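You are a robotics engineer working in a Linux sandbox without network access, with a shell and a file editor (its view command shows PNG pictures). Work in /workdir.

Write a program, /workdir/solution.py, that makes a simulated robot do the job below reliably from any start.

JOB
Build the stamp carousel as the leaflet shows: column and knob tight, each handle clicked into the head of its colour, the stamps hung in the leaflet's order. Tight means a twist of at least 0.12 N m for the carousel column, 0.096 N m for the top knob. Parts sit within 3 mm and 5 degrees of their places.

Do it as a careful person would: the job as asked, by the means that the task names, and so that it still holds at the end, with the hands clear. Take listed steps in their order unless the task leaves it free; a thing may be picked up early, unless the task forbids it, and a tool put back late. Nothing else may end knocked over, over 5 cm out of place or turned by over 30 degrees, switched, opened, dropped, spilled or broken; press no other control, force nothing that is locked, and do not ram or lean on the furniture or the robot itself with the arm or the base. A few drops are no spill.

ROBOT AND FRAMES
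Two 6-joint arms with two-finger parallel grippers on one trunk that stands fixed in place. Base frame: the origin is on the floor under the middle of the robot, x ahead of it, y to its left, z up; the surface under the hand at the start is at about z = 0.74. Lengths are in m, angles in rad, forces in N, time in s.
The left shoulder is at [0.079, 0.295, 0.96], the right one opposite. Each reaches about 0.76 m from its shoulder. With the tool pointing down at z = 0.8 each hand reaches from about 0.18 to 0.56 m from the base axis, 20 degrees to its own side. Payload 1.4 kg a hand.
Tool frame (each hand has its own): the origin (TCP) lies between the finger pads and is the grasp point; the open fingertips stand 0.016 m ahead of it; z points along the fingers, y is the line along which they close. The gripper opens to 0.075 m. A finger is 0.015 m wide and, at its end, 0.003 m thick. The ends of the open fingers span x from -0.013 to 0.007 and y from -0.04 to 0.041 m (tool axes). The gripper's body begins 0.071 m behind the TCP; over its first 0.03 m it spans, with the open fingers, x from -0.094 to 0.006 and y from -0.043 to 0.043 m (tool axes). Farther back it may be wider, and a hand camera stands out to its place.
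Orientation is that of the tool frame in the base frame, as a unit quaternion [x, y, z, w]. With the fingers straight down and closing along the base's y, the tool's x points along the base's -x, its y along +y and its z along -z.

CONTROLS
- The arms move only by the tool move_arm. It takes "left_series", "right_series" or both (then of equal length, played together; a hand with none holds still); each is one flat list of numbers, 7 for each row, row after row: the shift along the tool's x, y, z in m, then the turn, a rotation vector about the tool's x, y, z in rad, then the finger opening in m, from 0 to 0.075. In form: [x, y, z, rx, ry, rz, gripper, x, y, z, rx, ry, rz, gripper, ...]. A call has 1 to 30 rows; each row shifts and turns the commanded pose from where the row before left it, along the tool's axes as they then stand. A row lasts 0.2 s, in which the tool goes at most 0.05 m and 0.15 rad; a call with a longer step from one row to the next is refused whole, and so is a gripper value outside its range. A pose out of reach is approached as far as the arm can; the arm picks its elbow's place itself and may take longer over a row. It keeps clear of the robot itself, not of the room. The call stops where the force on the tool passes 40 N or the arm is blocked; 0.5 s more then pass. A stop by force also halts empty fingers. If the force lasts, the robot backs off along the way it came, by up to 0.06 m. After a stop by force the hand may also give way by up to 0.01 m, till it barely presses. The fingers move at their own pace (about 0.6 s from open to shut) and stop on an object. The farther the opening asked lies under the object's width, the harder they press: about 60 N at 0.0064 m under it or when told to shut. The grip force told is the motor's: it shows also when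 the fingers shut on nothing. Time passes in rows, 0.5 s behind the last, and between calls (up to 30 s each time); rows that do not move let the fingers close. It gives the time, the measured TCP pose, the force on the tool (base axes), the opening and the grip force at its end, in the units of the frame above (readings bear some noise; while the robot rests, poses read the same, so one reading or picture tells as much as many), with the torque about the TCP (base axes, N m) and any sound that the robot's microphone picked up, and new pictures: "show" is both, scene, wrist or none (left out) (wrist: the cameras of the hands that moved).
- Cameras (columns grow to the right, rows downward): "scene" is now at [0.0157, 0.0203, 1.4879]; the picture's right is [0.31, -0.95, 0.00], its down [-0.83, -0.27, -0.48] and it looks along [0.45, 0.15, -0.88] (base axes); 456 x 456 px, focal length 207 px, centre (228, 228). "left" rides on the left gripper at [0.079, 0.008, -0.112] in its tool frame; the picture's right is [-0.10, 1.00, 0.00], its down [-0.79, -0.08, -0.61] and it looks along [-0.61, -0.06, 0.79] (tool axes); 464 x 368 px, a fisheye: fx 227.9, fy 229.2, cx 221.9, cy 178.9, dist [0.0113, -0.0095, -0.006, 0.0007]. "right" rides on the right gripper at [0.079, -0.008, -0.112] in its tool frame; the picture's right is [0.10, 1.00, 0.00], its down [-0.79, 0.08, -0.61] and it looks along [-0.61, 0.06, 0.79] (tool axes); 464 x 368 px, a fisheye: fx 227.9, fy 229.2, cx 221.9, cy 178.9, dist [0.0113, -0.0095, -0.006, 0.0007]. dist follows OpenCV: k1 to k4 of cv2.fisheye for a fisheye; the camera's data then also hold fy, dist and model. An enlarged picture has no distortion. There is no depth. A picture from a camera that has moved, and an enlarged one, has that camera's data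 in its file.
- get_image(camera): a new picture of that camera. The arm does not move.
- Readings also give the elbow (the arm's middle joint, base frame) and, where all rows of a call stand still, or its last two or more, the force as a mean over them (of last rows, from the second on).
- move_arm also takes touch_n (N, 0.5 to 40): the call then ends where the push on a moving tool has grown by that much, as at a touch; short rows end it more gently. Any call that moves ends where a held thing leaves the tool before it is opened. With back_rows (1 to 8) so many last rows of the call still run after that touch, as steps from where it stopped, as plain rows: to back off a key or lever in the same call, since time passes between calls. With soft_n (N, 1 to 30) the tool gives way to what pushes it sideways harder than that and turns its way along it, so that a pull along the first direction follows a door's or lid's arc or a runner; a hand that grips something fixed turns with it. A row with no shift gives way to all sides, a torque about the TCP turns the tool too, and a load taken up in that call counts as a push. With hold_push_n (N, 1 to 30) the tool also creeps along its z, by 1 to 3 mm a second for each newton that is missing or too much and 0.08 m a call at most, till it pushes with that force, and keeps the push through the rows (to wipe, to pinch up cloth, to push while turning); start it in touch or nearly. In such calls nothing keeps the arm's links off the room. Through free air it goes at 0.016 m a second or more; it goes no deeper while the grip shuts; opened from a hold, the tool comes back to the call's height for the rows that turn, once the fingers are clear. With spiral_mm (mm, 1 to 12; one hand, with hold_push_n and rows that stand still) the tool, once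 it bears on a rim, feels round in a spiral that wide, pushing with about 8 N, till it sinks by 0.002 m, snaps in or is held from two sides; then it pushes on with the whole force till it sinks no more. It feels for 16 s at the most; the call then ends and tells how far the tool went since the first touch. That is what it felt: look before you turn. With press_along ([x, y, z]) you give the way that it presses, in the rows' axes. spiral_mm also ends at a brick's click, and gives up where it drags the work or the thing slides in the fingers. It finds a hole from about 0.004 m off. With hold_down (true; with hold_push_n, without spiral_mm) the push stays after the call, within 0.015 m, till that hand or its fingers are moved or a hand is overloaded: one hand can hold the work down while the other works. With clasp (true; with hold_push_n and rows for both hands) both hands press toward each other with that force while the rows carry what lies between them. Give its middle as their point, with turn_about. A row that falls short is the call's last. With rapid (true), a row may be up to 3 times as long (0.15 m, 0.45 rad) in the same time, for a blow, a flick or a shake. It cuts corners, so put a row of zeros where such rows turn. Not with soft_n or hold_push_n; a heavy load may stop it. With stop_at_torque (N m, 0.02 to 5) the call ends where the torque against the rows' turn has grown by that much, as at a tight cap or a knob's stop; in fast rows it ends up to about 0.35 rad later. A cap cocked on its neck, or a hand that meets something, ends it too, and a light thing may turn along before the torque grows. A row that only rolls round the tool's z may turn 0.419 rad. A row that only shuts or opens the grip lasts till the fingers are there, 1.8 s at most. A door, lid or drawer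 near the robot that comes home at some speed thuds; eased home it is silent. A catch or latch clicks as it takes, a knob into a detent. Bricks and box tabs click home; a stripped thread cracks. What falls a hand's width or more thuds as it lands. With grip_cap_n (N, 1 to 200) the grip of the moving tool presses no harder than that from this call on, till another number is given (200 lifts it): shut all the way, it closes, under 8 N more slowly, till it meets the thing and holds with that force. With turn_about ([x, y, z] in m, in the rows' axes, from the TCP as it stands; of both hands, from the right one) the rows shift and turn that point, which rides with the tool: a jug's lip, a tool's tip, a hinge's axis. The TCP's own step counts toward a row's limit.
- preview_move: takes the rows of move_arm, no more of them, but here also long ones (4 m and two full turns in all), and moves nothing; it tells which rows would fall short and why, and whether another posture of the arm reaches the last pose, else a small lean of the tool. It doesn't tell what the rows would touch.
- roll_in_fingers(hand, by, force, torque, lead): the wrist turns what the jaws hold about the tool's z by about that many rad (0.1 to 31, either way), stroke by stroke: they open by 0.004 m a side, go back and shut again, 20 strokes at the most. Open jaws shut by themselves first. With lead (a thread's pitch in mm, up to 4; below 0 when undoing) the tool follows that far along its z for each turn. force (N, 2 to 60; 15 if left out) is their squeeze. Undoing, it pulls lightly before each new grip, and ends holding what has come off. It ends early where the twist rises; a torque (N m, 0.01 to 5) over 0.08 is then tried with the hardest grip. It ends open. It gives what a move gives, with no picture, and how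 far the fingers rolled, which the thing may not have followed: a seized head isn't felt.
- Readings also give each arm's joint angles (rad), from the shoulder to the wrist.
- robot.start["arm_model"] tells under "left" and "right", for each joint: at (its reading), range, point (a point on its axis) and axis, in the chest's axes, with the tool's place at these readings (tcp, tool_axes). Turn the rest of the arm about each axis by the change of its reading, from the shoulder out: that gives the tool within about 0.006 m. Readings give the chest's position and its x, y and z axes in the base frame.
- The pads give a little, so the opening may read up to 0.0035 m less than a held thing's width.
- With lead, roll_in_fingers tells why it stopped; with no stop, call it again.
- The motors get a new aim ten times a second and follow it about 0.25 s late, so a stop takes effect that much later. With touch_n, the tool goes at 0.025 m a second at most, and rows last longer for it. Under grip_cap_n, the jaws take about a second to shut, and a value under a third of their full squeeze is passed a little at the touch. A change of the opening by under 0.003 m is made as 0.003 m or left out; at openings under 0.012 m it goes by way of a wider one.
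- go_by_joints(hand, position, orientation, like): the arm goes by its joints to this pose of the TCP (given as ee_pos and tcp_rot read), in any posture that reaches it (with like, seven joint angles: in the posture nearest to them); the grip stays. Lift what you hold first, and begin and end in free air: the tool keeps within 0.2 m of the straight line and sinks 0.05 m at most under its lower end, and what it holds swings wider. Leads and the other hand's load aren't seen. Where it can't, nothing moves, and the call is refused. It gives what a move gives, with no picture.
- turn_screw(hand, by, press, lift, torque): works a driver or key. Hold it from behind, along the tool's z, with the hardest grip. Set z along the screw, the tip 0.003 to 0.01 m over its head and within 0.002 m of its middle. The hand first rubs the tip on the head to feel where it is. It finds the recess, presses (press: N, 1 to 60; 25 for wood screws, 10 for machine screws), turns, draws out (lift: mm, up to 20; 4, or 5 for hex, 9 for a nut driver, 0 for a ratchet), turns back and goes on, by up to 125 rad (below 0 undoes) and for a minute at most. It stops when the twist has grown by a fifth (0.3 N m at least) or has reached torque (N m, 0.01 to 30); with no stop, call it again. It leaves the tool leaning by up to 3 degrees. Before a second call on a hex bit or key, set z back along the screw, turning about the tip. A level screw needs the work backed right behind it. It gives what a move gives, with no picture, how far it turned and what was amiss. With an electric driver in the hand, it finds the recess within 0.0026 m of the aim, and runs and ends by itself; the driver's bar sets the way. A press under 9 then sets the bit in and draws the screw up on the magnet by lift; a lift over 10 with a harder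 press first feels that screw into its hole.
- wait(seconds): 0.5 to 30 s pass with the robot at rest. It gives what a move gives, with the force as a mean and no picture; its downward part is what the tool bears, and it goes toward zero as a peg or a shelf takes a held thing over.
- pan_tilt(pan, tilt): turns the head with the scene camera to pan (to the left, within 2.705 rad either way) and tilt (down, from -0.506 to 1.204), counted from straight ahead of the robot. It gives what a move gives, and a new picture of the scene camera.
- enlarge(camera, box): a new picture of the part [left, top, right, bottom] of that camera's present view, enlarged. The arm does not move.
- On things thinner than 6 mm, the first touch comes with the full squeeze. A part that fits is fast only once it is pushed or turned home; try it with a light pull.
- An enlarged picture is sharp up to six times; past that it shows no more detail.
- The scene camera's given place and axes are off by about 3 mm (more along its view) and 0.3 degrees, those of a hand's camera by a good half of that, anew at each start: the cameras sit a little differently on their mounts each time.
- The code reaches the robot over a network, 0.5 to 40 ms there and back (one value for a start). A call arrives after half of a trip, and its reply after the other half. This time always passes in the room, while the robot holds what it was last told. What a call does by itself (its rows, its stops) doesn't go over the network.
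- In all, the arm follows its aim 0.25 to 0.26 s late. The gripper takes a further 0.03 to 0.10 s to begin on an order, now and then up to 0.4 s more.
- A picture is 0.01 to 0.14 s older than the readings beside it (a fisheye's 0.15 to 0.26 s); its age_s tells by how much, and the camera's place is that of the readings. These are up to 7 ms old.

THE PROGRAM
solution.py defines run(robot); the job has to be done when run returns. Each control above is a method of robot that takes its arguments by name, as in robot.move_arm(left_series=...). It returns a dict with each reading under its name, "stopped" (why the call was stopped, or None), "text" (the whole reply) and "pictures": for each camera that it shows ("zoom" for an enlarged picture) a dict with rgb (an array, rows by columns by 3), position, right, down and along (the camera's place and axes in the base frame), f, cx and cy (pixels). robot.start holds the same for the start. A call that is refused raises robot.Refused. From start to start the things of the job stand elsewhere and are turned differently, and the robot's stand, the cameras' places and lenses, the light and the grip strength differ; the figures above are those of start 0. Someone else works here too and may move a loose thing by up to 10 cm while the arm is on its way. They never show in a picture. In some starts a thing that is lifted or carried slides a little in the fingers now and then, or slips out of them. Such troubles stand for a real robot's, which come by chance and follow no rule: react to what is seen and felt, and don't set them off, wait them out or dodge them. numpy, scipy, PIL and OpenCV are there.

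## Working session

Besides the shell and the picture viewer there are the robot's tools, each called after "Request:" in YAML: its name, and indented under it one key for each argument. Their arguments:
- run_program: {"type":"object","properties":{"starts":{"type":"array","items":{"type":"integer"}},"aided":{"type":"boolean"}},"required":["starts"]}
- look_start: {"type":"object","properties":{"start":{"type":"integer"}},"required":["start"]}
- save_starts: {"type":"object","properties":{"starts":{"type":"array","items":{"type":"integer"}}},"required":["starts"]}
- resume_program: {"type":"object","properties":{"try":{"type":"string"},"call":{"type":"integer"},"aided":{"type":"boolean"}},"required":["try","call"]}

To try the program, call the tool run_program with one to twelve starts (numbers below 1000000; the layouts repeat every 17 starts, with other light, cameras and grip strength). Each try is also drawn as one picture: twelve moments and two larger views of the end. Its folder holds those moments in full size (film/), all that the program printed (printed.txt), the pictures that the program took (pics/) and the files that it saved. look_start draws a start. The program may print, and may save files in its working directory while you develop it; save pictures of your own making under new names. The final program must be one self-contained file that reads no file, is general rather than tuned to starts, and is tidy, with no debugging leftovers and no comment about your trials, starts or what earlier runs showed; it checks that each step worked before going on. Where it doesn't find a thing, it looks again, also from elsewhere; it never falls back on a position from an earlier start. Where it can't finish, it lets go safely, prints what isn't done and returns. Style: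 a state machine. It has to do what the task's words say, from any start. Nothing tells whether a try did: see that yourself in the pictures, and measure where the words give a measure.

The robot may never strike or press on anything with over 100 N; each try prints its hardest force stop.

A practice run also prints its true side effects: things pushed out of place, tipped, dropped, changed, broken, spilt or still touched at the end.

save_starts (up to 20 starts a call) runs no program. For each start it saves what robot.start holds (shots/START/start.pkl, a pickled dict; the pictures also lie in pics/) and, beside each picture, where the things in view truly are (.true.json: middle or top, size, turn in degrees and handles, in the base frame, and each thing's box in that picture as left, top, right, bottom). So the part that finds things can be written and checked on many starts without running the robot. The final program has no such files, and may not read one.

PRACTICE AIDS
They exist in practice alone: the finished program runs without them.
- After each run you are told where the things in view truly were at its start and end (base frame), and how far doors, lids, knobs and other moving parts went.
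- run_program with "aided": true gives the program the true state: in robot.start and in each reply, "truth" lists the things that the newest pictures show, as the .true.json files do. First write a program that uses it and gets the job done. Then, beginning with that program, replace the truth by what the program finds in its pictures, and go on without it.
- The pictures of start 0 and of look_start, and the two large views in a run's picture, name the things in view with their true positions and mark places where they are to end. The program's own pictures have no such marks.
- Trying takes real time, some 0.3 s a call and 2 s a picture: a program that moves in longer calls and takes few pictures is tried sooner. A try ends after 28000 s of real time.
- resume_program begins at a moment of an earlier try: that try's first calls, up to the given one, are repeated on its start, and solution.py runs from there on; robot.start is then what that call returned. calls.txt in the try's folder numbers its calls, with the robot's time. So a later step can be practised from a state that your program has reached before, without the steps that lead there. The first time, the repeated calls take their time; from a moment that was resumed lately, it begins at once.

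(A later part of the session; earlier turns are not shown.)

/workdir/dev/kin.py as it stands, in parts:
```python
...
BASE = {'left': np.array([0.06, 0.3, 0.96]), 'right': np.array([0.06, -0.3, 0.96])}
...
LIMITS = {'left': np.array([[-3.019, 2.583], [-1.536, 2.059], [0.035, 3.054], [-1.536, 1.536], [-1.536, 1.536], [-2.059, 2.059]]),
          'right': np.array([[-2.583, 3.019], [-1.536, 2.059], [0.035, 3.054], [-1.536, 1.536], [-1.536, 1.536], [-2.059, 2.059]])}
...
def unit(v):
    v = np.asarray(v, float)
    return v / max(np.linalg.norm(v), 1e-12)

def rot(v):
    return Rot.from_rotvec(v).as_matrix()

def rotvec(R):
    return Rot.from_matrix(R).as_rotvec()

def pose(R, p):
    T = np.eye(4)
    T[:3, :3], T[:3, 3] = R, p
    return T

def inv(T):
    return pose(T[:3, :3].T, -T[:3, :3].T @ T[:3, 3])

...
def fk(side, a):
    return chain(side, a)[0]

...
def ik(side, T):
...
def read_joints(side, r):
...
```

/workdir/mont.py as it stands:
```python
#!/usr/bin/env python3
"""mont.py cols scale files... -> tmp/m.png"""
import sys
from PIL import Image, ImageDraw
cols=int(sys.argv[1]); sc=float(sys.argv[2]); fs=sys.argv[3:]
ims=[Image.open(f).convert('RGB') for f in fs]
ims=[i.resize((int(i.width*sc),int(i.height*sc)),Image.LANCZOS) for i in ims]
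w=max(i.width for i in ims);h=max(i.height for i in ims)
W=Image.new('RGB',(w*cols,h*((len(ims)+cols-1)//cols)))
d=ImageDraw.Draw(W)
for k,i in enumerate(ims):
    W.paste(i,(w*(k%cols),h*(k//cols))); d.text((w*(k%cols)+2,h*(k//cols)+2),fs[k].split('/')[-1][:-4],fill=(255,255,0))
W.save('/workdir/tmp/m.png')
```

```bash
cd /workdir; cat > dev/pl.py <<'EOF'
"""tiny plotting helper"""
import numpy as np, cv2
COL=[(255,0,0),(0,150,0),(0,0,255),(200,0,200),(0,160,160),(0,0,0),(255,128,0)]
def panel(series,w=440,h=280,title='',dots=True,line=True):
    im=np.full((h,w,3),255,np.uint8)
    X=np.concatenate([np.asarray(s[0],float) for s in series]);Y=np.concatenate([np.asarray(s[1],float) for s in series])
    x0,x1,y0,y1=X.min(),X.max()+1e-12,Y.min(),Y.max()+1e-12
    f=lambda x,y:(int(50+(x-x0)/(x1-x0)*(w-60)),int(h-20-(y-y0)/(y1-y0)*(h-40)))
    for t in np.linspace(y0,y1,5):
        cv2.line(im,f(x0,t),f(x1,t),(225,225,225));cv2.putText(im,'%.3g'%t,(0,f(x0,t)[1]+4),0,.35,(0,0,0))
    for t in np.linspace(x0,x1,5): cv2.putText(im,'%.3g'%t,(f(t,y0)[0]-15,h-5),0,.35,(0,0,0))
    if y0<0<y1: cv2.line(im,f(x0,0),f(x1,0),(150,150,150))
    for k,(x,y) in enumerate(series):
        P=[f(a,b) for a,b in zip(x,y)]
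        if line: cv2.polylines(im,[np.array(P)],False,COL[k%7],1,16)
        if dots:
            for p in P: cv2.circle(im,p,2,COL[k%7],-1)
    cv2.putText(im,title,(60,13),0,.45,(0,0,0))
    return im
def grid(ims,cols,fn='/workdir/tmp/m.png',scale=1):
    h=max(i.shape[0] for i in ims);w=max(i.shape[1] for i in ims)
    W=np.zeros((h*((len(ims)+cols-1)//cols),w*cols,3),np.uint8)
    for k,i in enumerate(ims): W[h*(k//cols):h*(k//cols)+i.shape[0],w*(k%cols):w*(k%cols)+i.shape[1]]=i
    if scale!=1: W=cv2.resize(W,None,fx=scale,fy=scale,interpolation=cv2.INTER_AREA if scale<1 else cv2.INTER_CUBIC)
    cv2.imwrite(fn,W[...,::-1])
EOF
cd dev; python3 - <<'EOF'
import pickle,glob,numpy as np
from pl import *
log=pickle.load(open(sorted(glob.glob('../runs/*'))[-1]+'/log.pkl','rb'))
E=np.array([l[2]-l[1][-1] for l in log])*1000
grid([panel([(np.arange(len(E)),E[:,j])],660,280,f'joint{j+1} q-cmd mrad') for j in range(6)],2)
print([(i,l[0]) for i,l in enumerate(log) if i==0 or l[0]!=log[i-1][0]])
print([round(l[3]['clock'],1) for l in log[70:80]])
EOF
```

```text
[(0, 'gbj'), (1, 'still'), (2, 'up'), (14, 'down'), (38, 'still'), (41, 'rand'), (66, 'dither'), (72, 'gbj'), (77, 'still'), (78, 'up'), (90, 'down'), (114, 'still'), (117, 'rand'), (142, 'dither'), (148, 'gbj')]
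[70.9, 74.0, 74.8, 75.6, 76.3, 77.1, 78.2, 78.9, 79.7, 80.4]
```

View /workdir/tmp/m.png

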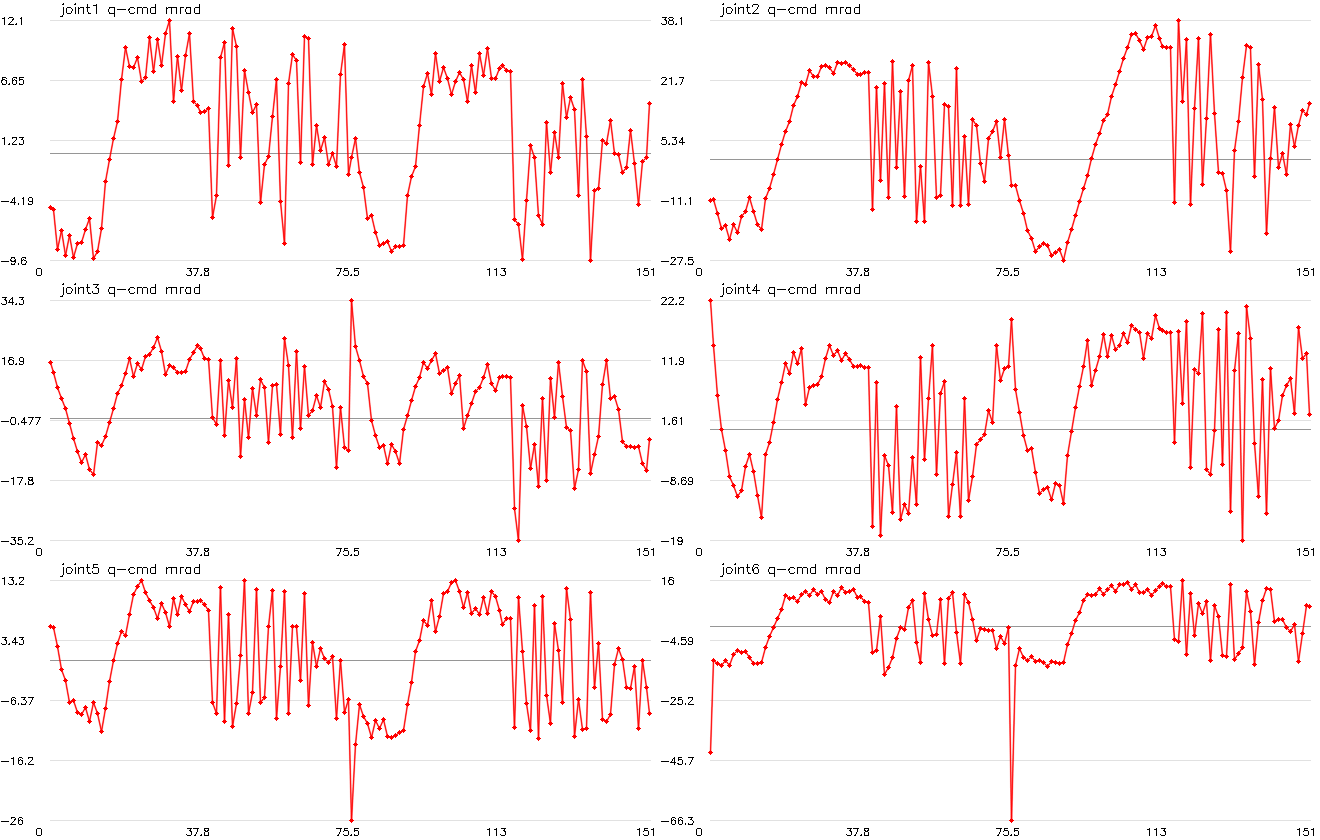

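```bash
cd /workdir/dev
cat > exp.py <<'EOF'
"""helpers for experiments only"""
from kin import *
import pickle, time, cv2
np.set_printoptions(precision=4,suppress=True,linewidth=170)
def cam_in_tool(side):
    s=1 if side=='left' else -1
    r=unit([-0.0975*s,0.9952,0.0]); a=unit([-0.6094,-0.0597*s,0.7906]); a=unit(a-r*(r@a))
    return pose(np.column_stack([r,np.cross(a,r),a]),[0.079,0.0077*s,-0.1127])
def project(c,P):
    d=(np.atleast_2d(P)-c['position'])@np.array([c['right'],c['down'],c['along']]).T
    if c.get('model')=='fisheye':
        rr=np.hypot(d[:,0],d[:,1])+1e-12; t=np.arctan2(rr,d[:,2]); k=c['dist']
        td=t*(1+k[0]*t**2+k[1]*t**4+k[2]*t**6+k[3]*t**8)
        return np.c_[c['cx']+c['f']*td*d[:,0]/rr,c['cy']+c['fy']*td*d[:,1]/rr]
    return np.c_[c['cx']+c['f']*d[:,0]/d[:,2],c['cy']+c.get('fy',c['f'])*d[:,1]/d[:,2]]
def tool_R(heading,tilt=0.,roll=0.):
    """heading: where the tool leans to; tilt from straight down; roll about up"""
    R0=np.diag([-1.,1,-1])
    return rot([0,0,heading])@rot([0,-tilt,0])@rot([0,0,roll])@R0
class X:
    def __init__(s,robot):
        s.r=robot; s.last=robot.start; s.log=[]
        s.cmd={h:read_joints(h,robot.start) for h in ('left','right')}
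        s.open={h:.075 for h in s.cmd}; s.cams=dict(robot.start.get('pictures',{}))
    def q(s,h): return read_joints(h,s.last)
    def T(s,h): return fk(h,s.q(h))
    def joints(s,h,a,still=1,**k):
        a=np.array(a,float); a0=s.cmd[h]
        P=[fk(h,a0+(a-a0)*t) for t in np.linspace(0,1,21)]
        L=max(max(np.linalg.norm((inv(A)@B)[:3,3])/.04,np.linalg.norm(rotvec((inv(A)@B)[:3,:3]))/.13) for A,B in zip(P,P[1:]))*20
        n=max(1,int(np.ceil(L)))
        return s.path(h,[a0+(a-a0)*t for t in np.linspace(0,1,n+1)[1:]]+[a]*still,**k)
    def path(s,h,path,**k):
        for i in range(0,len(path),30):
            rows=[];T0=fk(h,s.cmd[h])
            for x in path[i:i+30]:
                T=fk(h,x);D=inv(T0)@T;rows+=list(D[:3,3])+list(rotvec(D[:3,:3]))+[s.open[h]];T0=T;s.cmd[h]=x
            s.last=s.r.move_arm(**{h+'_series':rows},**k)
            if s.last['stopped']: print('STOP',s.last['stopped']);break
        return s.last
    def goto(s,h,T,**k):
        a=ik(h,T); assert a is not None and np.all(a>LIMITS[h][:,0]) and np.all(a<LIMITS[h][:,1]),(a,T)
        return s.joints(h,a,**k)
    def keep(s,p,tag,h=None):
        p=dict(p);p['tag']=tag;p['q']={x:s.q(x) for x in s.cmd};p['cmd']=dict(s.cmd);p['hand']=h;p['truth']=s.truth;s.log.append(p);return p
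    truth=None
    def pic(s,cam,tag=''):
        r=s.r.get_image(camera=cam);s.truth=r.get('truth');s.cams[cam]=r['pictures'][cam];return s.keep(s.cams[cam],tag,cam)
    def zoom(s,cam,P,half,tag=''):
        c=dict(s.cams[cam])
        if cam!='scene':
            C=s.T(cam)@cam_in_tool(cam);c.update(position=C[:3,3],right=C[:3,0],down=C[:3,1],along=C[:3,2])
        u,v=project(c,P)[0];H,W=c['rgb'].shape[:2]
        u=np.clip(u,half,W-half);v=np.clip(v,half,H-half)
        r=s.r.enlarge(camera=cam,box=[float(x) for x in (u-half,v-half,u+half,v+half)]);s.truth=r.get('truth')
        return s.keep(r['pictures']['zoom'],tag,cam)
    def view(s,h,P,dist,tilt=0.,roll=0.,side=0.):
        d=np.array(P)-BASE[h];R=rot(side*unit([d[0],d[1],0]))@tool_R(np.arctan2(d[1],d[0]),tilt,roll)
        C=cam_in_tool(h);los=R@unit(-C[:3,3]+[0.012,0,0.02])
        return s.goto(h,pose(R,np.array(P)-los*dist-R@C[:3,3]),still=2)
    def save(s): pickle.dump(s.log,open('log.pkl','wb'))
EOF
cat > ../solution.py <<'EOF'
import sys; sys.path.insert(0,'/workdir/dev')
from exp import *
def run(robot):
    x=X(robot)
    try:
        t=time.time()
        for h,n,P,half in [('right','handle',[0.357,-0.284,0.752],60),('right','head',[0.393,-0.025,0.752],50),('right','foot',[0.51,-0.04,0.757],85),
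                      ('left','wheel',[0.518,0.316,0.752],110),('left','column',[0.355,0.236,0.751],105),('left','knob',[0.452,0.186,0.754],50),('left','collar',[0.428,0.088,0.745],50)]:
            if n=='wheel': x.joints('right',[-0.5,0,1.5,1.3,0,0])
            for tilt,d in ((0.,.21),(.4,.24)):
                x.view(h,P,d,tilt)
                x.pic(h,n); x.zoom(h,P,half,n)
        print('t',time.time()-t)
        x.joints('left',[1.0,0,1.5,1.3,0,0])
        for n,P in [('handle',[0.357,-0.284,0.752]),('foot',[0.51,-0.04,0.757]),('wheel',[0.518,0.316,0.752]),('column',[0.355,0.236,0.751]),('knob',[0.452,0.186,0.754])]:
            x.zoom('scene',P,36,n)
        for roll,side,op in ((0,0,.075),(1.5,0,.075),(0,0,0.03)):
            x.open['right']=op
            x.goto('right',pose(tool_R(0.3,1.57,roll),[0.55,-0.12,1.05]),still=3)
            x.zoom('scene',x.T('right')[:3]@[0,0,-.09,1],75,'grip')
    finally: x.save()
EOF
```

```text
(no output)
```

Request:
run_program:
  starts: [1]

```text
start 1: the program crashed; ended at 8 s after 12 calls; force stops 0; side effects: none; picture: runs/007_start1/film.png
truly, at the start (base frame, m): carousel foot middle [0.51, -0.04, 0.757], turned 93.0 degrees; stamp wheel middle [0.518, 0.316, 0.752], turned 177.0 degrees; brass collar middle [0.428, 0.088, 0.745], turned 137.0 degrees; stamp head middle [0.318, -0.199, 0.752], turned 176.0 degrees; stamp head middle [0.393, -0.025, 0.752], turned -3.0 degrees; stamp head middle [0.417, -0.193, 0.752], turned -134.0 degrees; stamp head middle [0.358, -0.126, 0.752], turned -45.0 degrees; stamp head middle [0.413, -0.122, 0.752], turned 12.0 degrees; stamp head middle [0.428, -0.358, 0.752], turned 51.0 degrees; carousel column middle [0.355, 0.236, 0.751],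 turned -179.0 degrees; top knob middle [0.452, 0.186, 0.754], turned -18.0 degrees; stamp handle middle [0.357, -0.284, 0.752], turned -165.0 degrees; stamp handle middle [0.599, 0.133, 0.752], turned -155.0 degrees; stamp handle middle [0.515, 0.109, 0.752], turned -27.0 degrees; stamp handle middle [0.725, -0.24, 0.752], turned 107.0 degrees; stamp handle middle [0.547, -0.315, 0.752], turned -177.0 degrees
truly, at the end (base frame, m): carousel foot middle [0.51, -0.04, 0.757], turned 93.0 degrees; stamp wheel middle [0.518, 0.316, 0.752], turned 177.0 degrees; brass collar middle [0.428, 0.088, 0.745], turned 137.0 degrees; stamp head middle [0.318, -0.199, 0.752], turned 176.0 degrees; stamp head middle [0.393, -0.025, 0.752], turned -3.0 degrees; stamp head middle [0.417, -0.193, 0.752], turned -134.0 degrees; stamp head middle [0.358, -0.126, 0.752], turned -45.0 degrees; stamp head middle [0.413, -0.122, 0.752], turned 12.0 degrees; stamp head middle [0.428, -0.358, 0.752], turned 51.0 degrees; carousel column middle [0.355, 0.236, 0.751], turned -179.0 degrees; top knob middle [0.452, 0.186, 0.754], turned -18.0 degrees; stamp handle middle [0.357, -0.284, 0.752], turned -165.0 degrees; stamp handle middle [0.599, 0.133, 0.752], turned -155.0 degrees; stamp handle middle [0.515, 0.109, 0.752], turned -27.0 degrees; stamp handle middle [0.725, -0.24, 0.752], turned 107.0 degrees; stamp handle middle [0.547, -0.315, 0.752], turned -177.0 degrees
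Traceback (most recent call last):
  File "solution.py", line 11, in run
    x.view(h,P,d,tilt)
    ~~~~~~^^^^^^^^^^^^
  File "/workdir/dev/exp.py", line 60, in view
    return s.goto(h,pose(R,np.array(P)-los*dist-R@C[:3,3]),still=2)
           ~~~~~~^^^^^^^^^^^^^^^^^^^^^^^^^^^^^^^^^^^^^^^^^^^^^^^^^^
  File "/workdir/dev/exp.py", line 42, in goto
    a=ik(h,T); assert a is not None and np.all(a>LIMITS[h][:,0]) and np.all(a<LIMITS[h][:,1]),(a,T)
                      ^^^^^^^^^^^^^^^^^^^^^^^^^^^^^^^^^^^^^^^^^^^^^^^^^^^^^^^^^^^^^^^^^^^^^^^
AssertionError: (None, array([[-0.8659, -0.5003,  0.    ,  0.4981],
       [-0.5003,  0.8659,  0.    , -0.0505],
       [ 0.    ,  0.    , -1.    ,  0.8315],
       [ 0.    ,  0.    ,  0.    ,  1.    ]]))
```

```bash
cd /workdir/dev; python3 - <<'EOF'
s=open('exp.py').read()
s=s.replace("""        return s.goto(h,pose(R,np.array(P)-los*dist-R@C[:3,3]),still=2)""","""        T=pose(R,np.array(P)-los*dist-R@C[:3,3]);a=ik(h,T)
        if a is None or a[2]<.6 or a[3]>1.5: return s.view(h,P,dist,tilt+.05,roll,side)
        return s.goto(h,T,still=2)""")
open('exp.py','w').write(s)
EOF
cd ..; sed -i 's/((0.,.21),(.4,.24))/((0.,.21),(.6,.24))/' solution.py
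```

```text
(no output)
```

Request:
run_program:
  starts: [1]

```text
start 1: the program ran to its end; ended at 48 s after 55 calls; force stops 0; side effects: none; picture: runs/008_start1/film.png
truly, at the start (base frame, m): carousel foot middle [0.51, -0.04, 0.757], turned 93.0 degrees; stamp wheel middle [0.518, 0.316, 0.752], turned 177.0 degrees; brass collar middle [0.428, 0.088, 0.745], turned 137.0 degrees; stamp head middle [0.318, -0.199, 0.752], turned 176.0 degrees; stamp head middle [0.393, -0.025, 0.752], turned -3.0 degrees; stamp head middle [0.417, -0.193, 0.752], turned -134.0 degrees; stamp head middle [0.358, -0.126, 0.752], turned -45.0 degrees; stamp head middle [0.413, -0.122, 0.752], turned 12.0 degrees; stamp head middle [0.428, -0.358, 0.752], turned 51.0 degrees; carousel column middle [0.355, 0.236, 0.751], turned -179.0 degrees; top knob middle [0.452, 0.186, 0.754], turned -18.0 degrees; stamp handle middle [0.357, -0.284, 0.752], turned -165.0 degrees; stamp handle middle [0.599, 0.133, 0.752], turned -155.0 degrees; stamp handle middle [0.515, 0.109, 0.752], turned -27.0 degrees; stamp handle middle [0.725, -0.24, 0.752], turned 107.0 degrees; stamp handle middle [0.547, -0.315, 0.752], turned -177.0 degrees
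truly, at the end (base frame, m): carousel foot middle [0.51, -0.04, 0.757], turned 93.0 degrees; stamp wheel middle [0.518, 0.316, 0.752], turned 177.0 degrees; brass collar middle [0.428, 0.088, 0.745], turned 137.0 degrees; stamp head middle [0.318, -0.199, 0.752], turned 176.0 degrees; stamp head middle [0.393, -0.025, 0.752], turned -3.0 degrees; stamp head middle [0.417, -0.193, 0.752], turned -134.0 degrees; stamp head middle [0.358, -0.126, 0.752], turned -45.0 degrees; stamp head middle [0.413, -0.122, 0.752], turned 12.0 degrees; stamp head middle [0.428, -0.358, 0.752], turned 51.0 degrees; carousel column middle [0.355, 0.236, 0.751], turned -179.0 degrees; top knob middle [0.452, 0.186, 0.754], turned -18.0 degrees; stamp handle middle [0.357, -0.284, 0.752], turned -165.0 degrees; stamp handle middle [0.599, 0.133, 0.752], turned -155.0 degrees; stamp handle middle [0.515, 0.109, 0.752], turned -27.0 degrees; stamp handle middle [0.725, -0.24, 0.752], turned 107.0 degrees; stamp handle middle [0.336, 0.038, 0.752], turned -178.0 degrees
t 27.76845383644104
```

```bash
cd /workdir; R=$(ls -d runs/* | tail -1); ls $R/pics/*zoom.png | wc -l; ./mont.py 3 1 $(ls $R/pics/*zoom.png | head -6); cp tmp/m.png tmp/m1.png;  ./mont.py 3 1 $(ls $R/pics/*zoom.png | head -14 | tail -8)
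```

```text
22
```

View /workdir/tmp/m1.png

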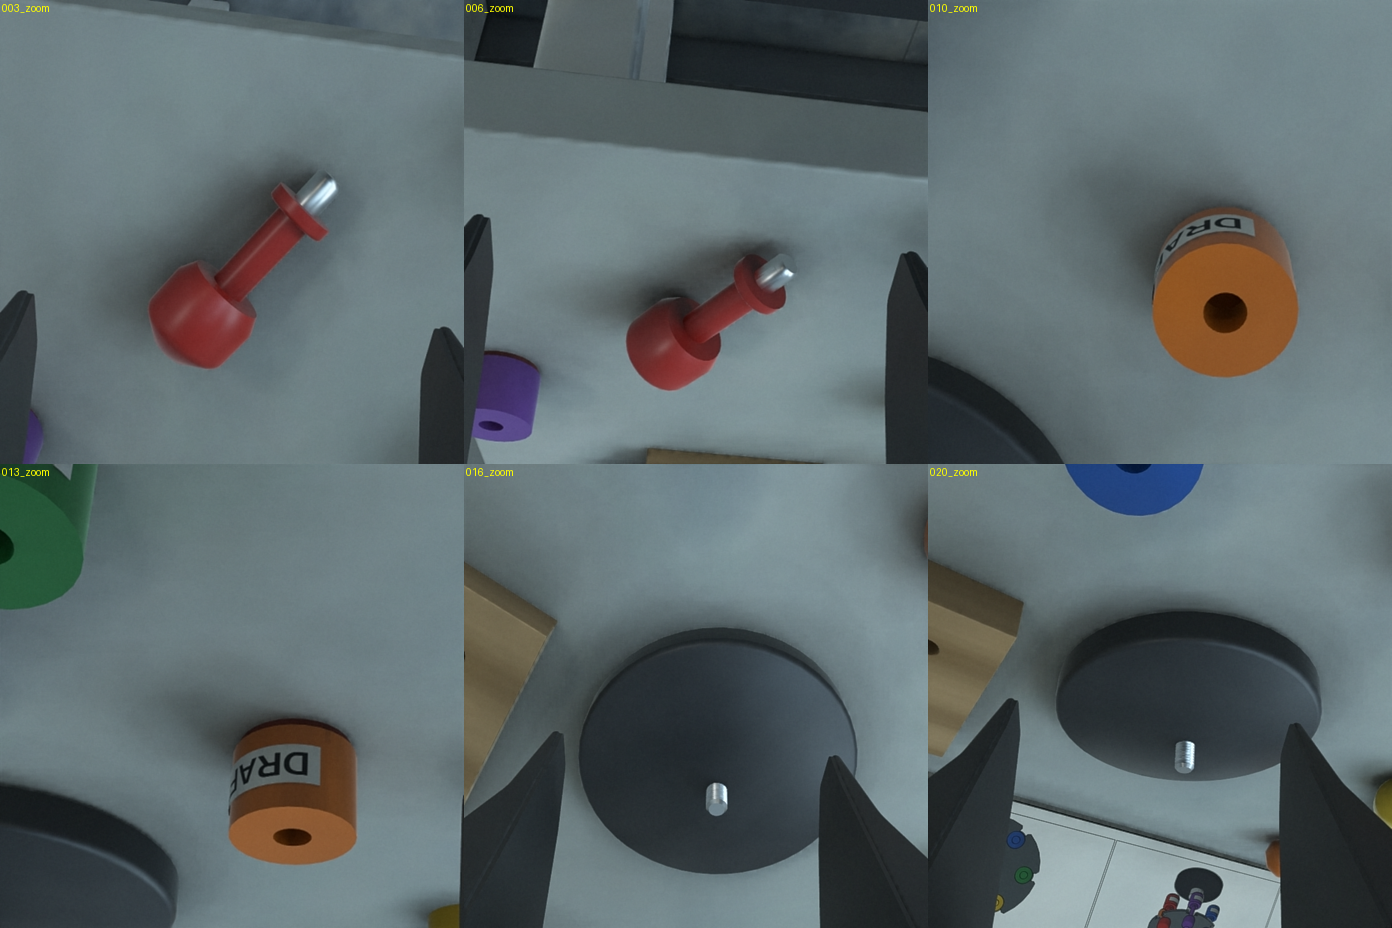

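View /workdir/tmp/m.png

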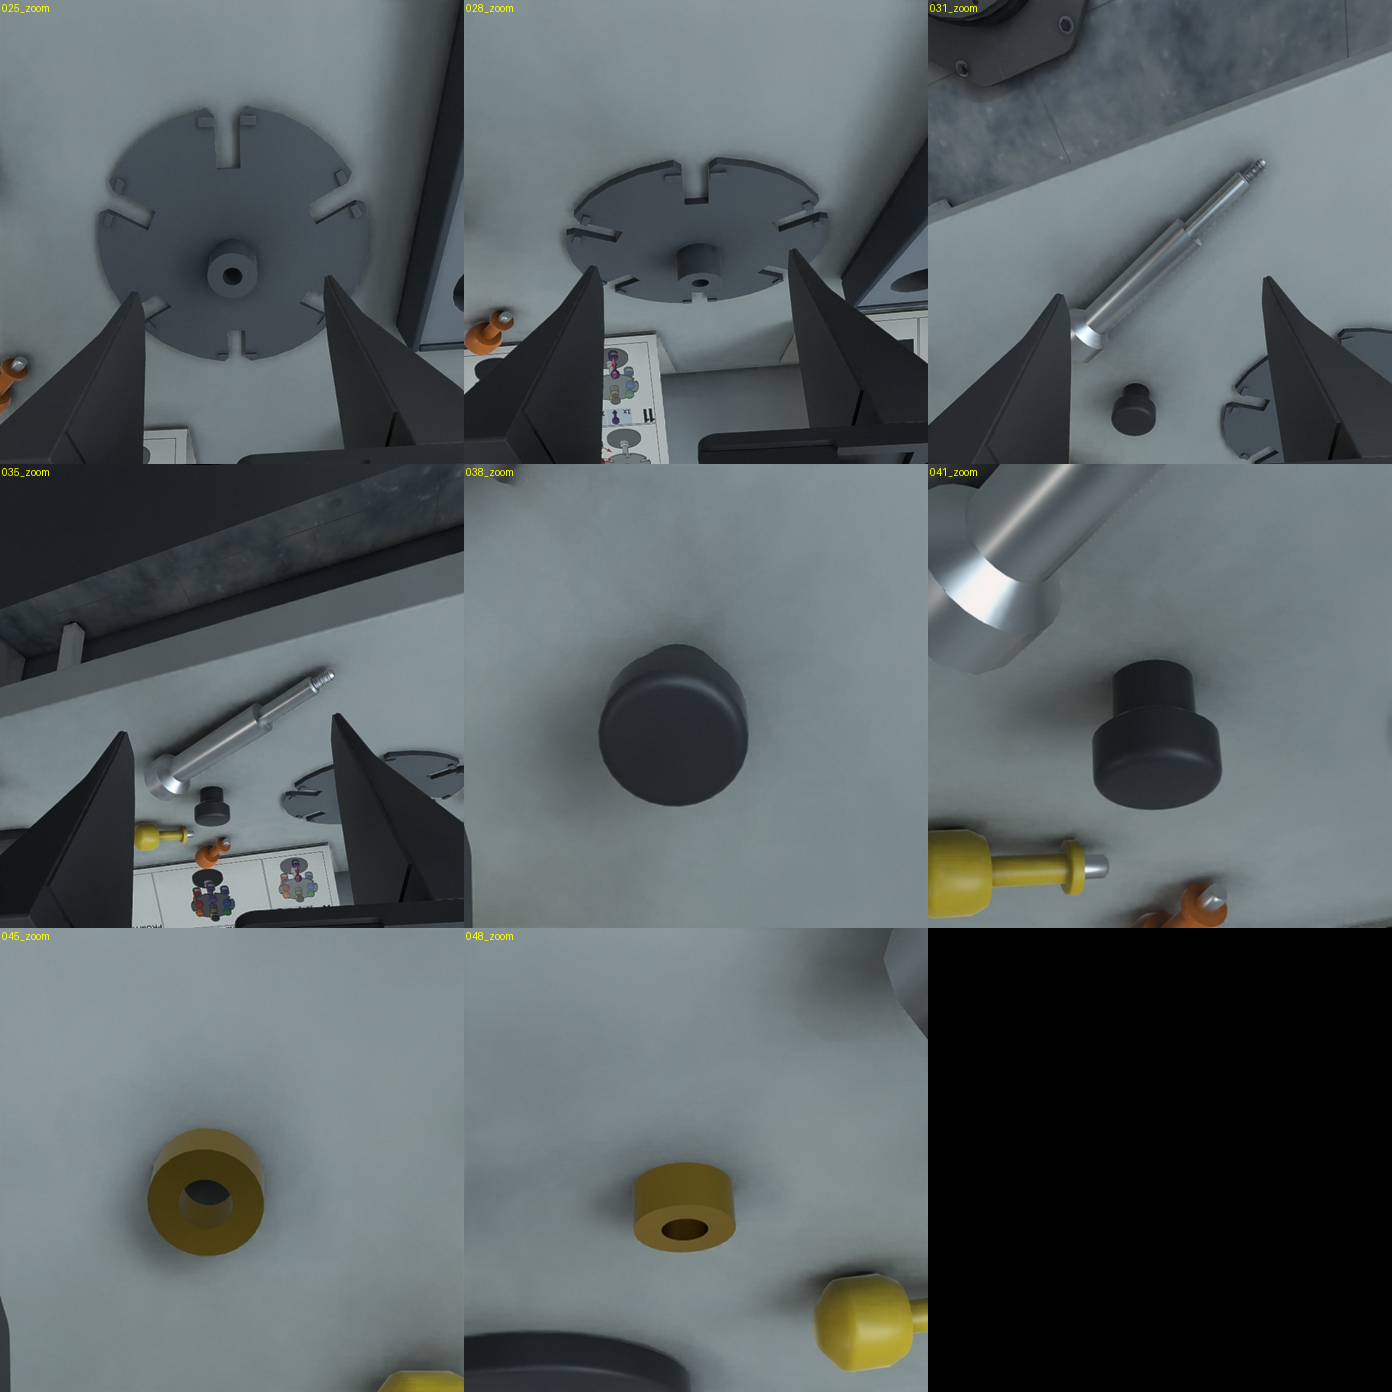

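```bash
cd /workdir; R=$(ls -d runs/* | tail -1); ./mont.py 3 1 $(ls $R/pics/*zoom.png | tail -3) $R/pics/009_right.png $R/pics/012_right.png $R/pics/037_left.png
```

```text
(no output)
```

View /workdir/tmp/m.png

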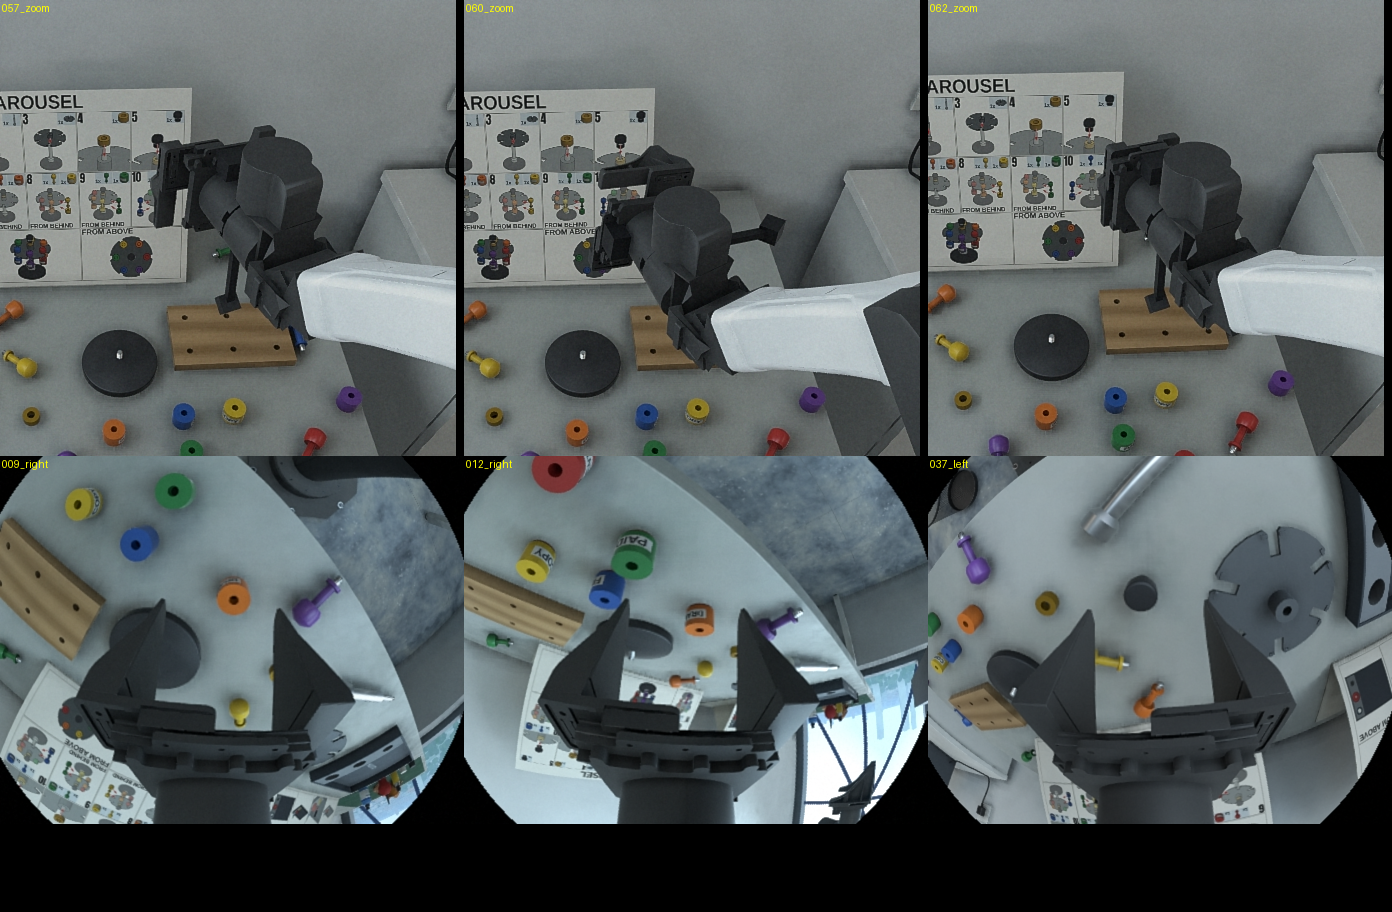

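```bash
cd /workdir/dev; cat > vis.py <<'EOF'
from kin import *
import cv2

class Shape:
    """A solid of revolution about z, from its outline in mm, bottom to top."""

    def __init__(self, outline, rims=()):
        self.outline = np.array(outline, float) / 1000
        self.rims = np.array(rims, float).reshape(-1, 3) / [1000, 1000, 1]
        self.length, self.radius = self.outline[-1, 1], self.outline[:, 0].max()
        step = np.diff(self.outline, axis=0)
        self.normals = np.c_[step[:, 1], -step[:, 0]] / np.linalg.norm(step, axis=1)[:, None]
        self.levels = self.outline[:, 1] + np.arange(len(self.outline)) * 1e-9

    def radius_at(self, z):
        return np.interp(z, self.levels, self.outline[:, 0], left=-1, right=-1)

    def inside(self, P, margin=0.0):
        return np.hypot(P[..., 0], P[..., 1]) < self.radius_at(P[..., 2]) + margin

    def hides(self, P, eye, margin=0.0):
        """Whether the solid lies between the eye and each point (own frame)."""
        way = eye - P
        way /= np.linalg.norm(way, axis=1)[:, None]
        size = np.hypot(self.radius, self.length / 2)
        nearest = np.einsum('ij,ij->i', [0, 0, self.length / 2] - P, way)
        lo, hi = np.maximum(nearest - size, 0.0008), nearest + size
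        t = lo[:, None] + (hi - lo)[:, None] * np.linspace(0, 1, 48) ** 1.5
        return self.inside(P[:, None] + t[..., None] * way[:, None], margin).any(1) & (hi > lo)

    def edges(self, eye, step):
        """Points and tangents of the edges seen from the eye, and the outline place of each."""
        P, D, tag = [], [], []
        er, ea = np.hypot(eye[0], eye[1]), np.arctan2(eye[1], eye[0])

        def circle(r):
            return ea + np.linspace(0, 2 * np.pi, int(np.clip(2 * np.pi * r / step, 12, 140)), endpoint=False)

        def add(r, z, a, tangent, where):
            P.append(np.c_[r * np.cos(a), r * np.sin(a), z + 0 * a])
            D.append(np.c_[-np.sin(a), np.cos(a), 0 * a] if tangent is None else
                     np.c_[tangent[0] * np.cos(a), tangent[0] * np.sin(a), tangent[1] + 0 * a])
            tag.append(where + 0 * a)

        for i, (r, z) in enumerate(self.outline[1:-1], 1):
            n0, n1 = self.normals[i - 1], self.normals[i]
            a = circle(r)
            f0, f1 = (n[0] * (er * np.cos(a - ea) - r) + n[1] * (eye[2] - z) > 0 for n in (n0, n1))
            if n0[0] * n1[1] - n0[1] * n1[0] > 0:
                add(r, z, a[(f0 | f1) if n0 @ n1 < 0.35 else (f0 != f1)], None, i)
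        for i, n in enumerate(self.normals):
            (r0, z0), (r1, z1) = self.outline[i:i + 2]
            c = (r0 - n[1] * (eye[2] - z0) / n[0]) / max(er, 1e-9) if n[0] > 0.05 else 2
            count = int(np.hypot(r1 - r0, z1 - z0) / step)
            if abs(c) < 1 and count:
                t = (np.arange(count) + 0.5) / count
                for side in (1, -1):
                    add(r0 + t * (r1 - r0), z0 + t * (z1 - z0), ea + side * np.arccos(c) + 0 * t, (-n[1], n[0]), i + t)
        for k, (r, z, facing) in enumerate(self.rims):
            if (eye[2] - z) * facing > 0:
                add(r, z, circle(r), None, -1 - k)
        P, D, tag = np.vstack(P), np.vstack(D), np.concatenate(tag)
        seen = ~self.hides(P, eye, -0.0001)
        return P[seen], D[seen], tag[seen]


class View:
    """A picture with its camera; T is the camera's pose (x right, y down, z along)."""

    def __init__(self, picture, T=None):
        self.rgb = picture['rgb']
        axes = np.column_stack([picture['right'], picture['down'], picture['along']])
        self.told = pose(Rot.from_matrix(axes).as_matrix(), picture['position'])
        self.T = self.told if T is None else T
        self.f = np.array([picture['f'], picture.get('fy', picture['f'])])
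        self.c = np.array([picture['cx'], picture['cy']]) - 0.5
        self.dist = picture['dist'] if picture.get('model') == 'fisheye' else None
        self.size = np.array(self.rgb.shape[1::-1])
        light = np.log(cv2.GaussianBlur(self.rgb.astype(np.float32), (0, 0), 0.8) + 25)
        self.tones = light @ np.float32([[0.58, 1.1, 0.6], [0.58, -1.1, 0.6], [0.58, 0, -1.2]])
        self.blind = np.zeros(self.rgb.shape[:2], bool)

    def project(self, P):
        d = (np.asarray(P) - self.T[:3, 3]) @ self.T[:3, :3]
        if self.dist is None:
            return self.c + self.f * d[..., :2] / np.maximum(d[..., 2:], 1e-4)
        r = np.linalg.norm(d[..., :2], axis=-1, keepdims=True) + 1e-12
        t = np.arctan2(r, d[..., 2:])
        return self.c + self.f * d[..., :2] / r * t * np.polyval([*self.dist[::-1], 1], np.minimum(t, 1.5) ** 2)

    def ray(self, uv):
        m = (np.asarray(uv, float) - self.c) / self.f
        if self.dist is None:
            d = np.concatenate([m, np.ones_like(m[..., :1])], -1)
        else:
            t = r = np.linalg.norm(m, axis=-1, keepdims=True) + 1e-12
            for _ in range(5):
                t = r / np.polyval([*self.dist[::-1], 1], t * t)
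            d = np.concatenate([m / r * np.sin(t), np.cos(t)], -1)
        return d / np.linalg.norm(d, axis=-1, keepdims=True) @ self.T[:3, :3].T

    def at_height(self, uv, z):
        d = self.ray(uv)
        return self.T[:3, 3] + d * ((z - self.T[2, 3]) / d[..., 2:])

    def shows(self, uv, border=2):
        ok = np.all((uv >= border) & (uv < self.size - 1 - border), axis=-1)
        ij = np.clip(np.nan_to_num(uv), 0, self.size - 1).round().astype(int)
        return ok & ~self.blind[ij[..., 1], ij[..., 0]]

    def sample(self, uv):
        uv = uv.astype(np.float32)
        return cv2.remap(self.tones, uv[..., 0], uv[..., 1], cv2.INTER_LINEAR, borderMode=cv2.BORDER_REPLICATE)


def carry(T, P):
    return np.asarray(P) @ T[:3, :3].T + T[:3, 3]


def contour(view, shape, T, others=(), spacing=4.0):
    """The shape's visible edge points in space, their pixels and their normals in the picture."""
    eye = carry(inv(T), view.T[:3, 3])
    P, D, tag = shape.edges(eye, spacing * np.linalg.norm(eye) / view.f[0])
    P, D = carry(T, P), D @ T[:3, :3].T
    uv = view.project(P)
    along = view.project(P + 1e-4 * D) - uv
    keep = view.shows(uv)
    for other, To in others:
        if keep.any():
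            keep &= ~other.hides(carry(inv(To), P), carry(inv(To), view.T[:3, 3]), 0.0005)
    normal = np.c_[along[:, 1], -along[:, 0]] / (np.linalg.norm(along, axis=1)[:, None] + 1e-12)
    return P[keep], uv[keep], normal[keep], tag[keep]


def find_edges(view, uv, normal, reach):
    """How far along its normal each point lies from the best edge, and that edge's strength."""
    s = np.arange(-reach - 2, reach + 2.01, 0.5)
    line = uv[:, None] + s[None, :, None] * normal[:, None]
    aside = np.c_[normal[:, 1], -normal[:, 0]][:, None]
    tones = sum(view.sample(line + k * aside) for k in (-1.2, 0, 1.2)) / 3
    slope = np.linalg.norm(tones[:, 4:] - tones[:, :-4], axis=2) / 2
    s = s[2:-2]
    slope *= view.shows(line[:, 2:-2], 1)
    mid = slope[:, 1:-1]
    peak = (mid >= slope[:, :-2]) & (mid > slope[:, 2:])
    merit = peak * np.sqrt(mid) * np.exp(-0.5 * (s[1:-1] / (0.8 * reach)) ** 2)
    k, rows = merit.argmax(1) + 1, np.arange(len(uv))
    a, b, c = slope[rows, k - 1], slope[rows, k], slope[rows, k + 1]
    return s[k] + 0.25 * np.clip((c - a) / np.maximum(2 * b - a - c, 1e-9), -1, 1), b * (merit.max(1) > 0)


def moved(T, twist, about):
    R = rot(twist[3:])
    return pose(R, about + twist[:3] - R @ about) @ T


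def edge_rows(view, P, uv, normal, about, reach):
    """Weighted least-squares rows that tie a twist of the points to the edges found."""
    offset, strength = find_edges(view, uv, normal, reach)
    g = np.stack([np.einsum('ij,ij->i', view.project(P + 1e-5 * e) - uv, normal) / 1e-5 for e in np.eye(3)], 1)
    return np.c_[g, np.cross(P - about, g)], offset, np.clip((strength - 0.008) / 0.04, 0, 1)


def solve_robust(J, offset, weight, info, pull, scale):
    x = np.zeros(J.shape[1])
    for k in range(5):
        w = weight / (1 + ((offset - J @ x) / (scale * (2.5, 1.5, 1, 1, 1)[k])) ** 2) ** 2 / (3 * scale) ** 2
        H = J.T @ (w[:, None] * J)
        x = np.linalg.solve(H + info, J.T @ (w * offset) + info @ pull)
    return x, H


def fit(views, items, about, sigma, others=(), reaches=(8, 5, 3, 2), frame=np.eye(3)):
    """The rigid motion, with spread sigma about a point, that lays the items' edges on the pictures'."""
    M = np.eye(4)
    B = np.kron(np.eye(2), frame)
    info = B @ np.diag(1 / np.square(sigma)) @ B.T
    support, H = 0.0, np.zeros((6, 6))
    for reach in reaches:
        rows = []
        centre = carry(M, about)
        for view in views:
            for shape, T in items:
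                near = list(others) + [(s, M @ t) for s, t in items if t is not T and np.linalg.norm(t[:3, 3] - T[:3, 3]) < 0.06 + s.length + s.radius + shape.radius]
                P, uv, normal, _ = contour(view, shape, M @ T, near)
                if len(P):
                    rows.append(edge_rows(view, P, uv, normal, centre, reach))
        if not rows:
            break
        J, offset, weight = (np.concatenate(x) for x in zip(*rows))
        x, H = solve_robust(J, offset, weight, info, -np.r_[centre - about, rotvec(M[:3, :3])], max(0.6, reach / 4))
        M = moved(M, x, centre)
        support = np.mean((weight > 0.15) & (np.abs(offset - J @ x) < 1.2))
    return M, support, H


def best_shift(view, uv, normal, reach, stride=2):
    """The shift in pixels at which the points' normals best match the picture's edges, and how well."""
    if not hasattr(view, 'slopes'):
        soft = cv2.GaussianBlur(view.tones, (0, 0), 0.7)
        gx, gy = cv2.Sobel(soft, -1, 1, 0) / 8, cv2.Sobel(soft, -1, 0, 1) / 8
        xx, xy, yy = (gx * gx).sum(2), (gx * gy).sum(2), (gy * gy).sum(2)
        angle, size = 0.5 * np.arctan2(2 * xy, xx - yy), np.sqrt(xx + yy)
        size = size / (size + 0.03) * ~view.blind
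        view.slopes = np.stack([cv2.GaussianBlur((size * np.cos(2 * (angle - k * np.pi / 12)).clip(-0.2, 1) ** 3).astype(np.float32), (0, 0), 1.3) for k in range(12)])
    pad = int(reach) + 1
    maps = np.pad(view.slopes, ((0, 0), (pad, pad), (pad, pad)))
    total = 0
    for (u, v), k in zip(uv.round().astype(int), np.round(np.arctan2(normal[:, 1], normal[:, 0]) / np.pi * 12).astype(int) % 12):
        total = total + maps[k, v:v + 2 * pad + 1:stride, u:u + 2 * pad + 1:stride]
    v, u = np.unravel_index(np.argmax(total), total.shape)
    return np.array([u, v]) * stride - pad, total[v, u] / len(uv)
EOF
cat > shapes.py <<'EOF'
from vis import *
HEAD = Shape([(0, 0), (14, 0), (14, 2), (15, 2), (15, 24), (0, 24)], [(4.5, 24, 1)])
HANDLE = Shape([(0, 0), (3, 0), (4, 1), (4, 11), (9, 11), (9, 14), (4.5, 14), (4.5, 41), (10, 41), (13.5, 47), (13.5, 56), (10, 61), (4, 64), (0, 64)])
COLUMN = Shape([(0, 0), (15, 0), (15, 14), (9, 20), (9, 95), (5, 95), (5, 130), (4, 130), (4, 142), (0, 142)], [(4.5, 0, -1)])
KNOB = Shape([(0, 0), (9.5, 0), (9.5, 13), (14, 13), (15, 14), (15, 25), (14.3, 27), (12.5, 28), (0, 28)])
COLLAR = Shape([(0, 0), (12, 0), (12, 10.5), (0, 10.5)], [(5.5, 10.5, 1), (5.5, 0, -1)])
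FOOT = Shape([(0, 0), (56, 0), (56, 11), (55, 12.5), (53, 13.3), (14, 22), (4, 22), (4, 33), (3, 34), (0, 34)])
WHEEL = Shape([(0, 0), (80, 0), (80, 4), (14, 4), (14, 24), (0, 24)], [(5.5, 24, 1)])
SH=dict(head=HEAD,handle=HANDLE,column=COLUMN,knob=KNOB,collar=COLLAR,foot=FOOT,wheel=WHEEL)
def frame_z(z):
    z=unit(z);x=unit(np.cross([0,1.,0] if abs(z[1])<.9 else [1.,0,0],z));return np.column_stack([x,np.cross(z,x),z])
def draw(view,items,scale=1,col=(255,0,255)):
    im=cv2.resize(view.rgb,None,fx=scale,fy=scale,interpolation=cv2.INTER_CUBIC)
    for s,T in items:
        _,uv,_,_=contour(view,s,T,spacing=5)
        for p in (uv+.5)*scale-.5: cv2.circle(im,(int(p[0]*16),int(p[1]*16)),10,col,-1,16,4)
    return im
def snap(view,shape,T,reach=150,yaws=(0,),scales=(.92,.96,1,1.04,1.08)):
    best=None;eye=view.T[:3,3];c=carry(T,[0,0,shape.length/2])
    for y in yaws:
      for s in scales:
        T1=moved(T,np.r_[(c-eye)*(s-1),0,0,y],c)
        P,uv,n,_=contour(view,shape,T1)
        d,sc=best_shift(view,uv,n,reach)
        if best is None or sc>best[0]:
            u=view.project(c);a,b=view.ray(u),view.ray(u+d)
            best=(sc,moved(T1,np.r_[0,0,0,np.cross(a,b)],eye))
    return best
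EOF
cat > t.py <<'EOF'
from shapes import *
from pl import *
import pickle,time
np.set_printoptions(precision=4,suppress=True,linewidth=170)
log=pickle.load(open('../runs/008_start1/log.pkl','rb'))
C=dict(handle=[0.357,-0.284,0.752],head=[0.393,-0.025,0.752],foot=[0.51,-0.04,0.757],wheel=[0.518,0.316,0.752],column=[0.355,0.236,0.751],knob=[0.452,0.186,0.754],collar=[0.428,0.088,0.745])
ims=[];out=[]
for p in log:
    if p.get('model')=='fisheye' or p['tag']=='grip': continue
    n=p['tag'];s=SH[n];v=View(p)
    tilt={'handle':83,'column':94}.get(n,0)
    R=frame_z([np.sin(np.radians(tilt)),0,np.cos(np.radians(tilt))])
    T=pose(R,C[n]-R[:,2]*s.length/2)
    t=time.time()
    sc,T=snap(v,s,T,120 if p['hand']!='scene' else 20,np.arange(0,6.28,.1) if tilt else (0,),(.95,1,1.05) if p['hand']!='scene' else (1,))
    M,sup,H=fit([v],[(s,T)],T[:3,3],[.01]*3+[.06]*3,reaches=(10,8,5,3,3,2))
    T=M@T
    print(p['hand'],n,round(sc,2),round(sup,2),carry(T,[0,0,s.length/2])-C[n],T[:3,2],round(time.time()-t,2))
    ims.append(draw(v,[(s,T)]));out.append((n,p,T))
pickle.dump(out,open('/workdir/tmp/init.pkl','wb'))
grid([ims[i] for i in (0,1,3,5,7,8,9,11,13)],3)
EOF
python3 t.py
```

```text
right handle 0.49 0.53 [ 0.0062  0.0057 -0.0052] [ 0.8109 -0.5661  0.1479] 2.18
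right handle 0.51 0.74 [0.0146 0.0078 0.0221] [ 0.7982 -0.5604  0.2208] 2.1
right head 0.67 0.94 [-0.0022  0.0173 -0.0001] [-0.0172 -0.0931  0.9955] 0.24
right head 0.7 0.94 [-0.0005  0.021   0.0158] [-0.055  -0.0746  0.9957] 0.23
right foot 0.61 0.89 [0.0131 0.0199 0.0125] [-0.0742 -0.0961  0.9926] 0.22
right foot 0.58 0.92 [-0.0043  0.012   0.0086] [-0.0451 -0.0541  0.9975] 0.22
left wheel 0.47 0.81 [ 0.0026 -0.001  -0.0007] [-0.0228 -0.0085  0.9997] 0.23
left wheel 0.42 0.79 [0.0042 0.0011 0.0063] [-0.0296  0.0014  0.9996] 0.23
left column 0.37 0.49 [-0.0015 -0.012  -0.014 ] [-0.3811  0.919  -0.1011] 1.93
left column 0.43 0.46 [ 0.015  -0.0095  0.004 ] [-0.3877  0.915  -0.1116] 1.89
left knob 0.64 0.88 [ 0.0006 -0.0064 -0.0042] [ 0.0547 -0.0335  0.9979] 0.24
left knob 0.55 0.71 [ 0.0028 -0.0035  0.0055] [-0.0506  0.0265  0.9984] 0.23
left collar 0.7 0.94 [ 0.     -0.0076  0.0007] [-0.006  -0.0006  1.    ] 0.22
left collar 0.66 0.79 [ 0.0052 -0.0086  0.0072] [-0.0281  0.0251  0.9993] 0.22
scene handle 0.49 0.82 [ 0.002   0.0018 -0.0004] [ 0.7881 -0.6028  0.1245] 0.47
scene foot 0.7 0.96 [ 0.0072  0.0004 -0.0066] [ 0.0053 -0.0017  1.    ] 0.19
scene wheel 0.5 0.83 [ 0.005   0.0014 -0.0044] [0.0038 0.0007 1.    ] 0.19
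scene column 0.45 0.6 [-0.0035 -0.0027 -0.0008] [-0.4272  0.9018 -0.0658] 0.47
scene knob 0.58 0.63 [ 0.0024 -0.0002 -0.0007] [-0.0124 -0.0041  0.9999] 0.17
```

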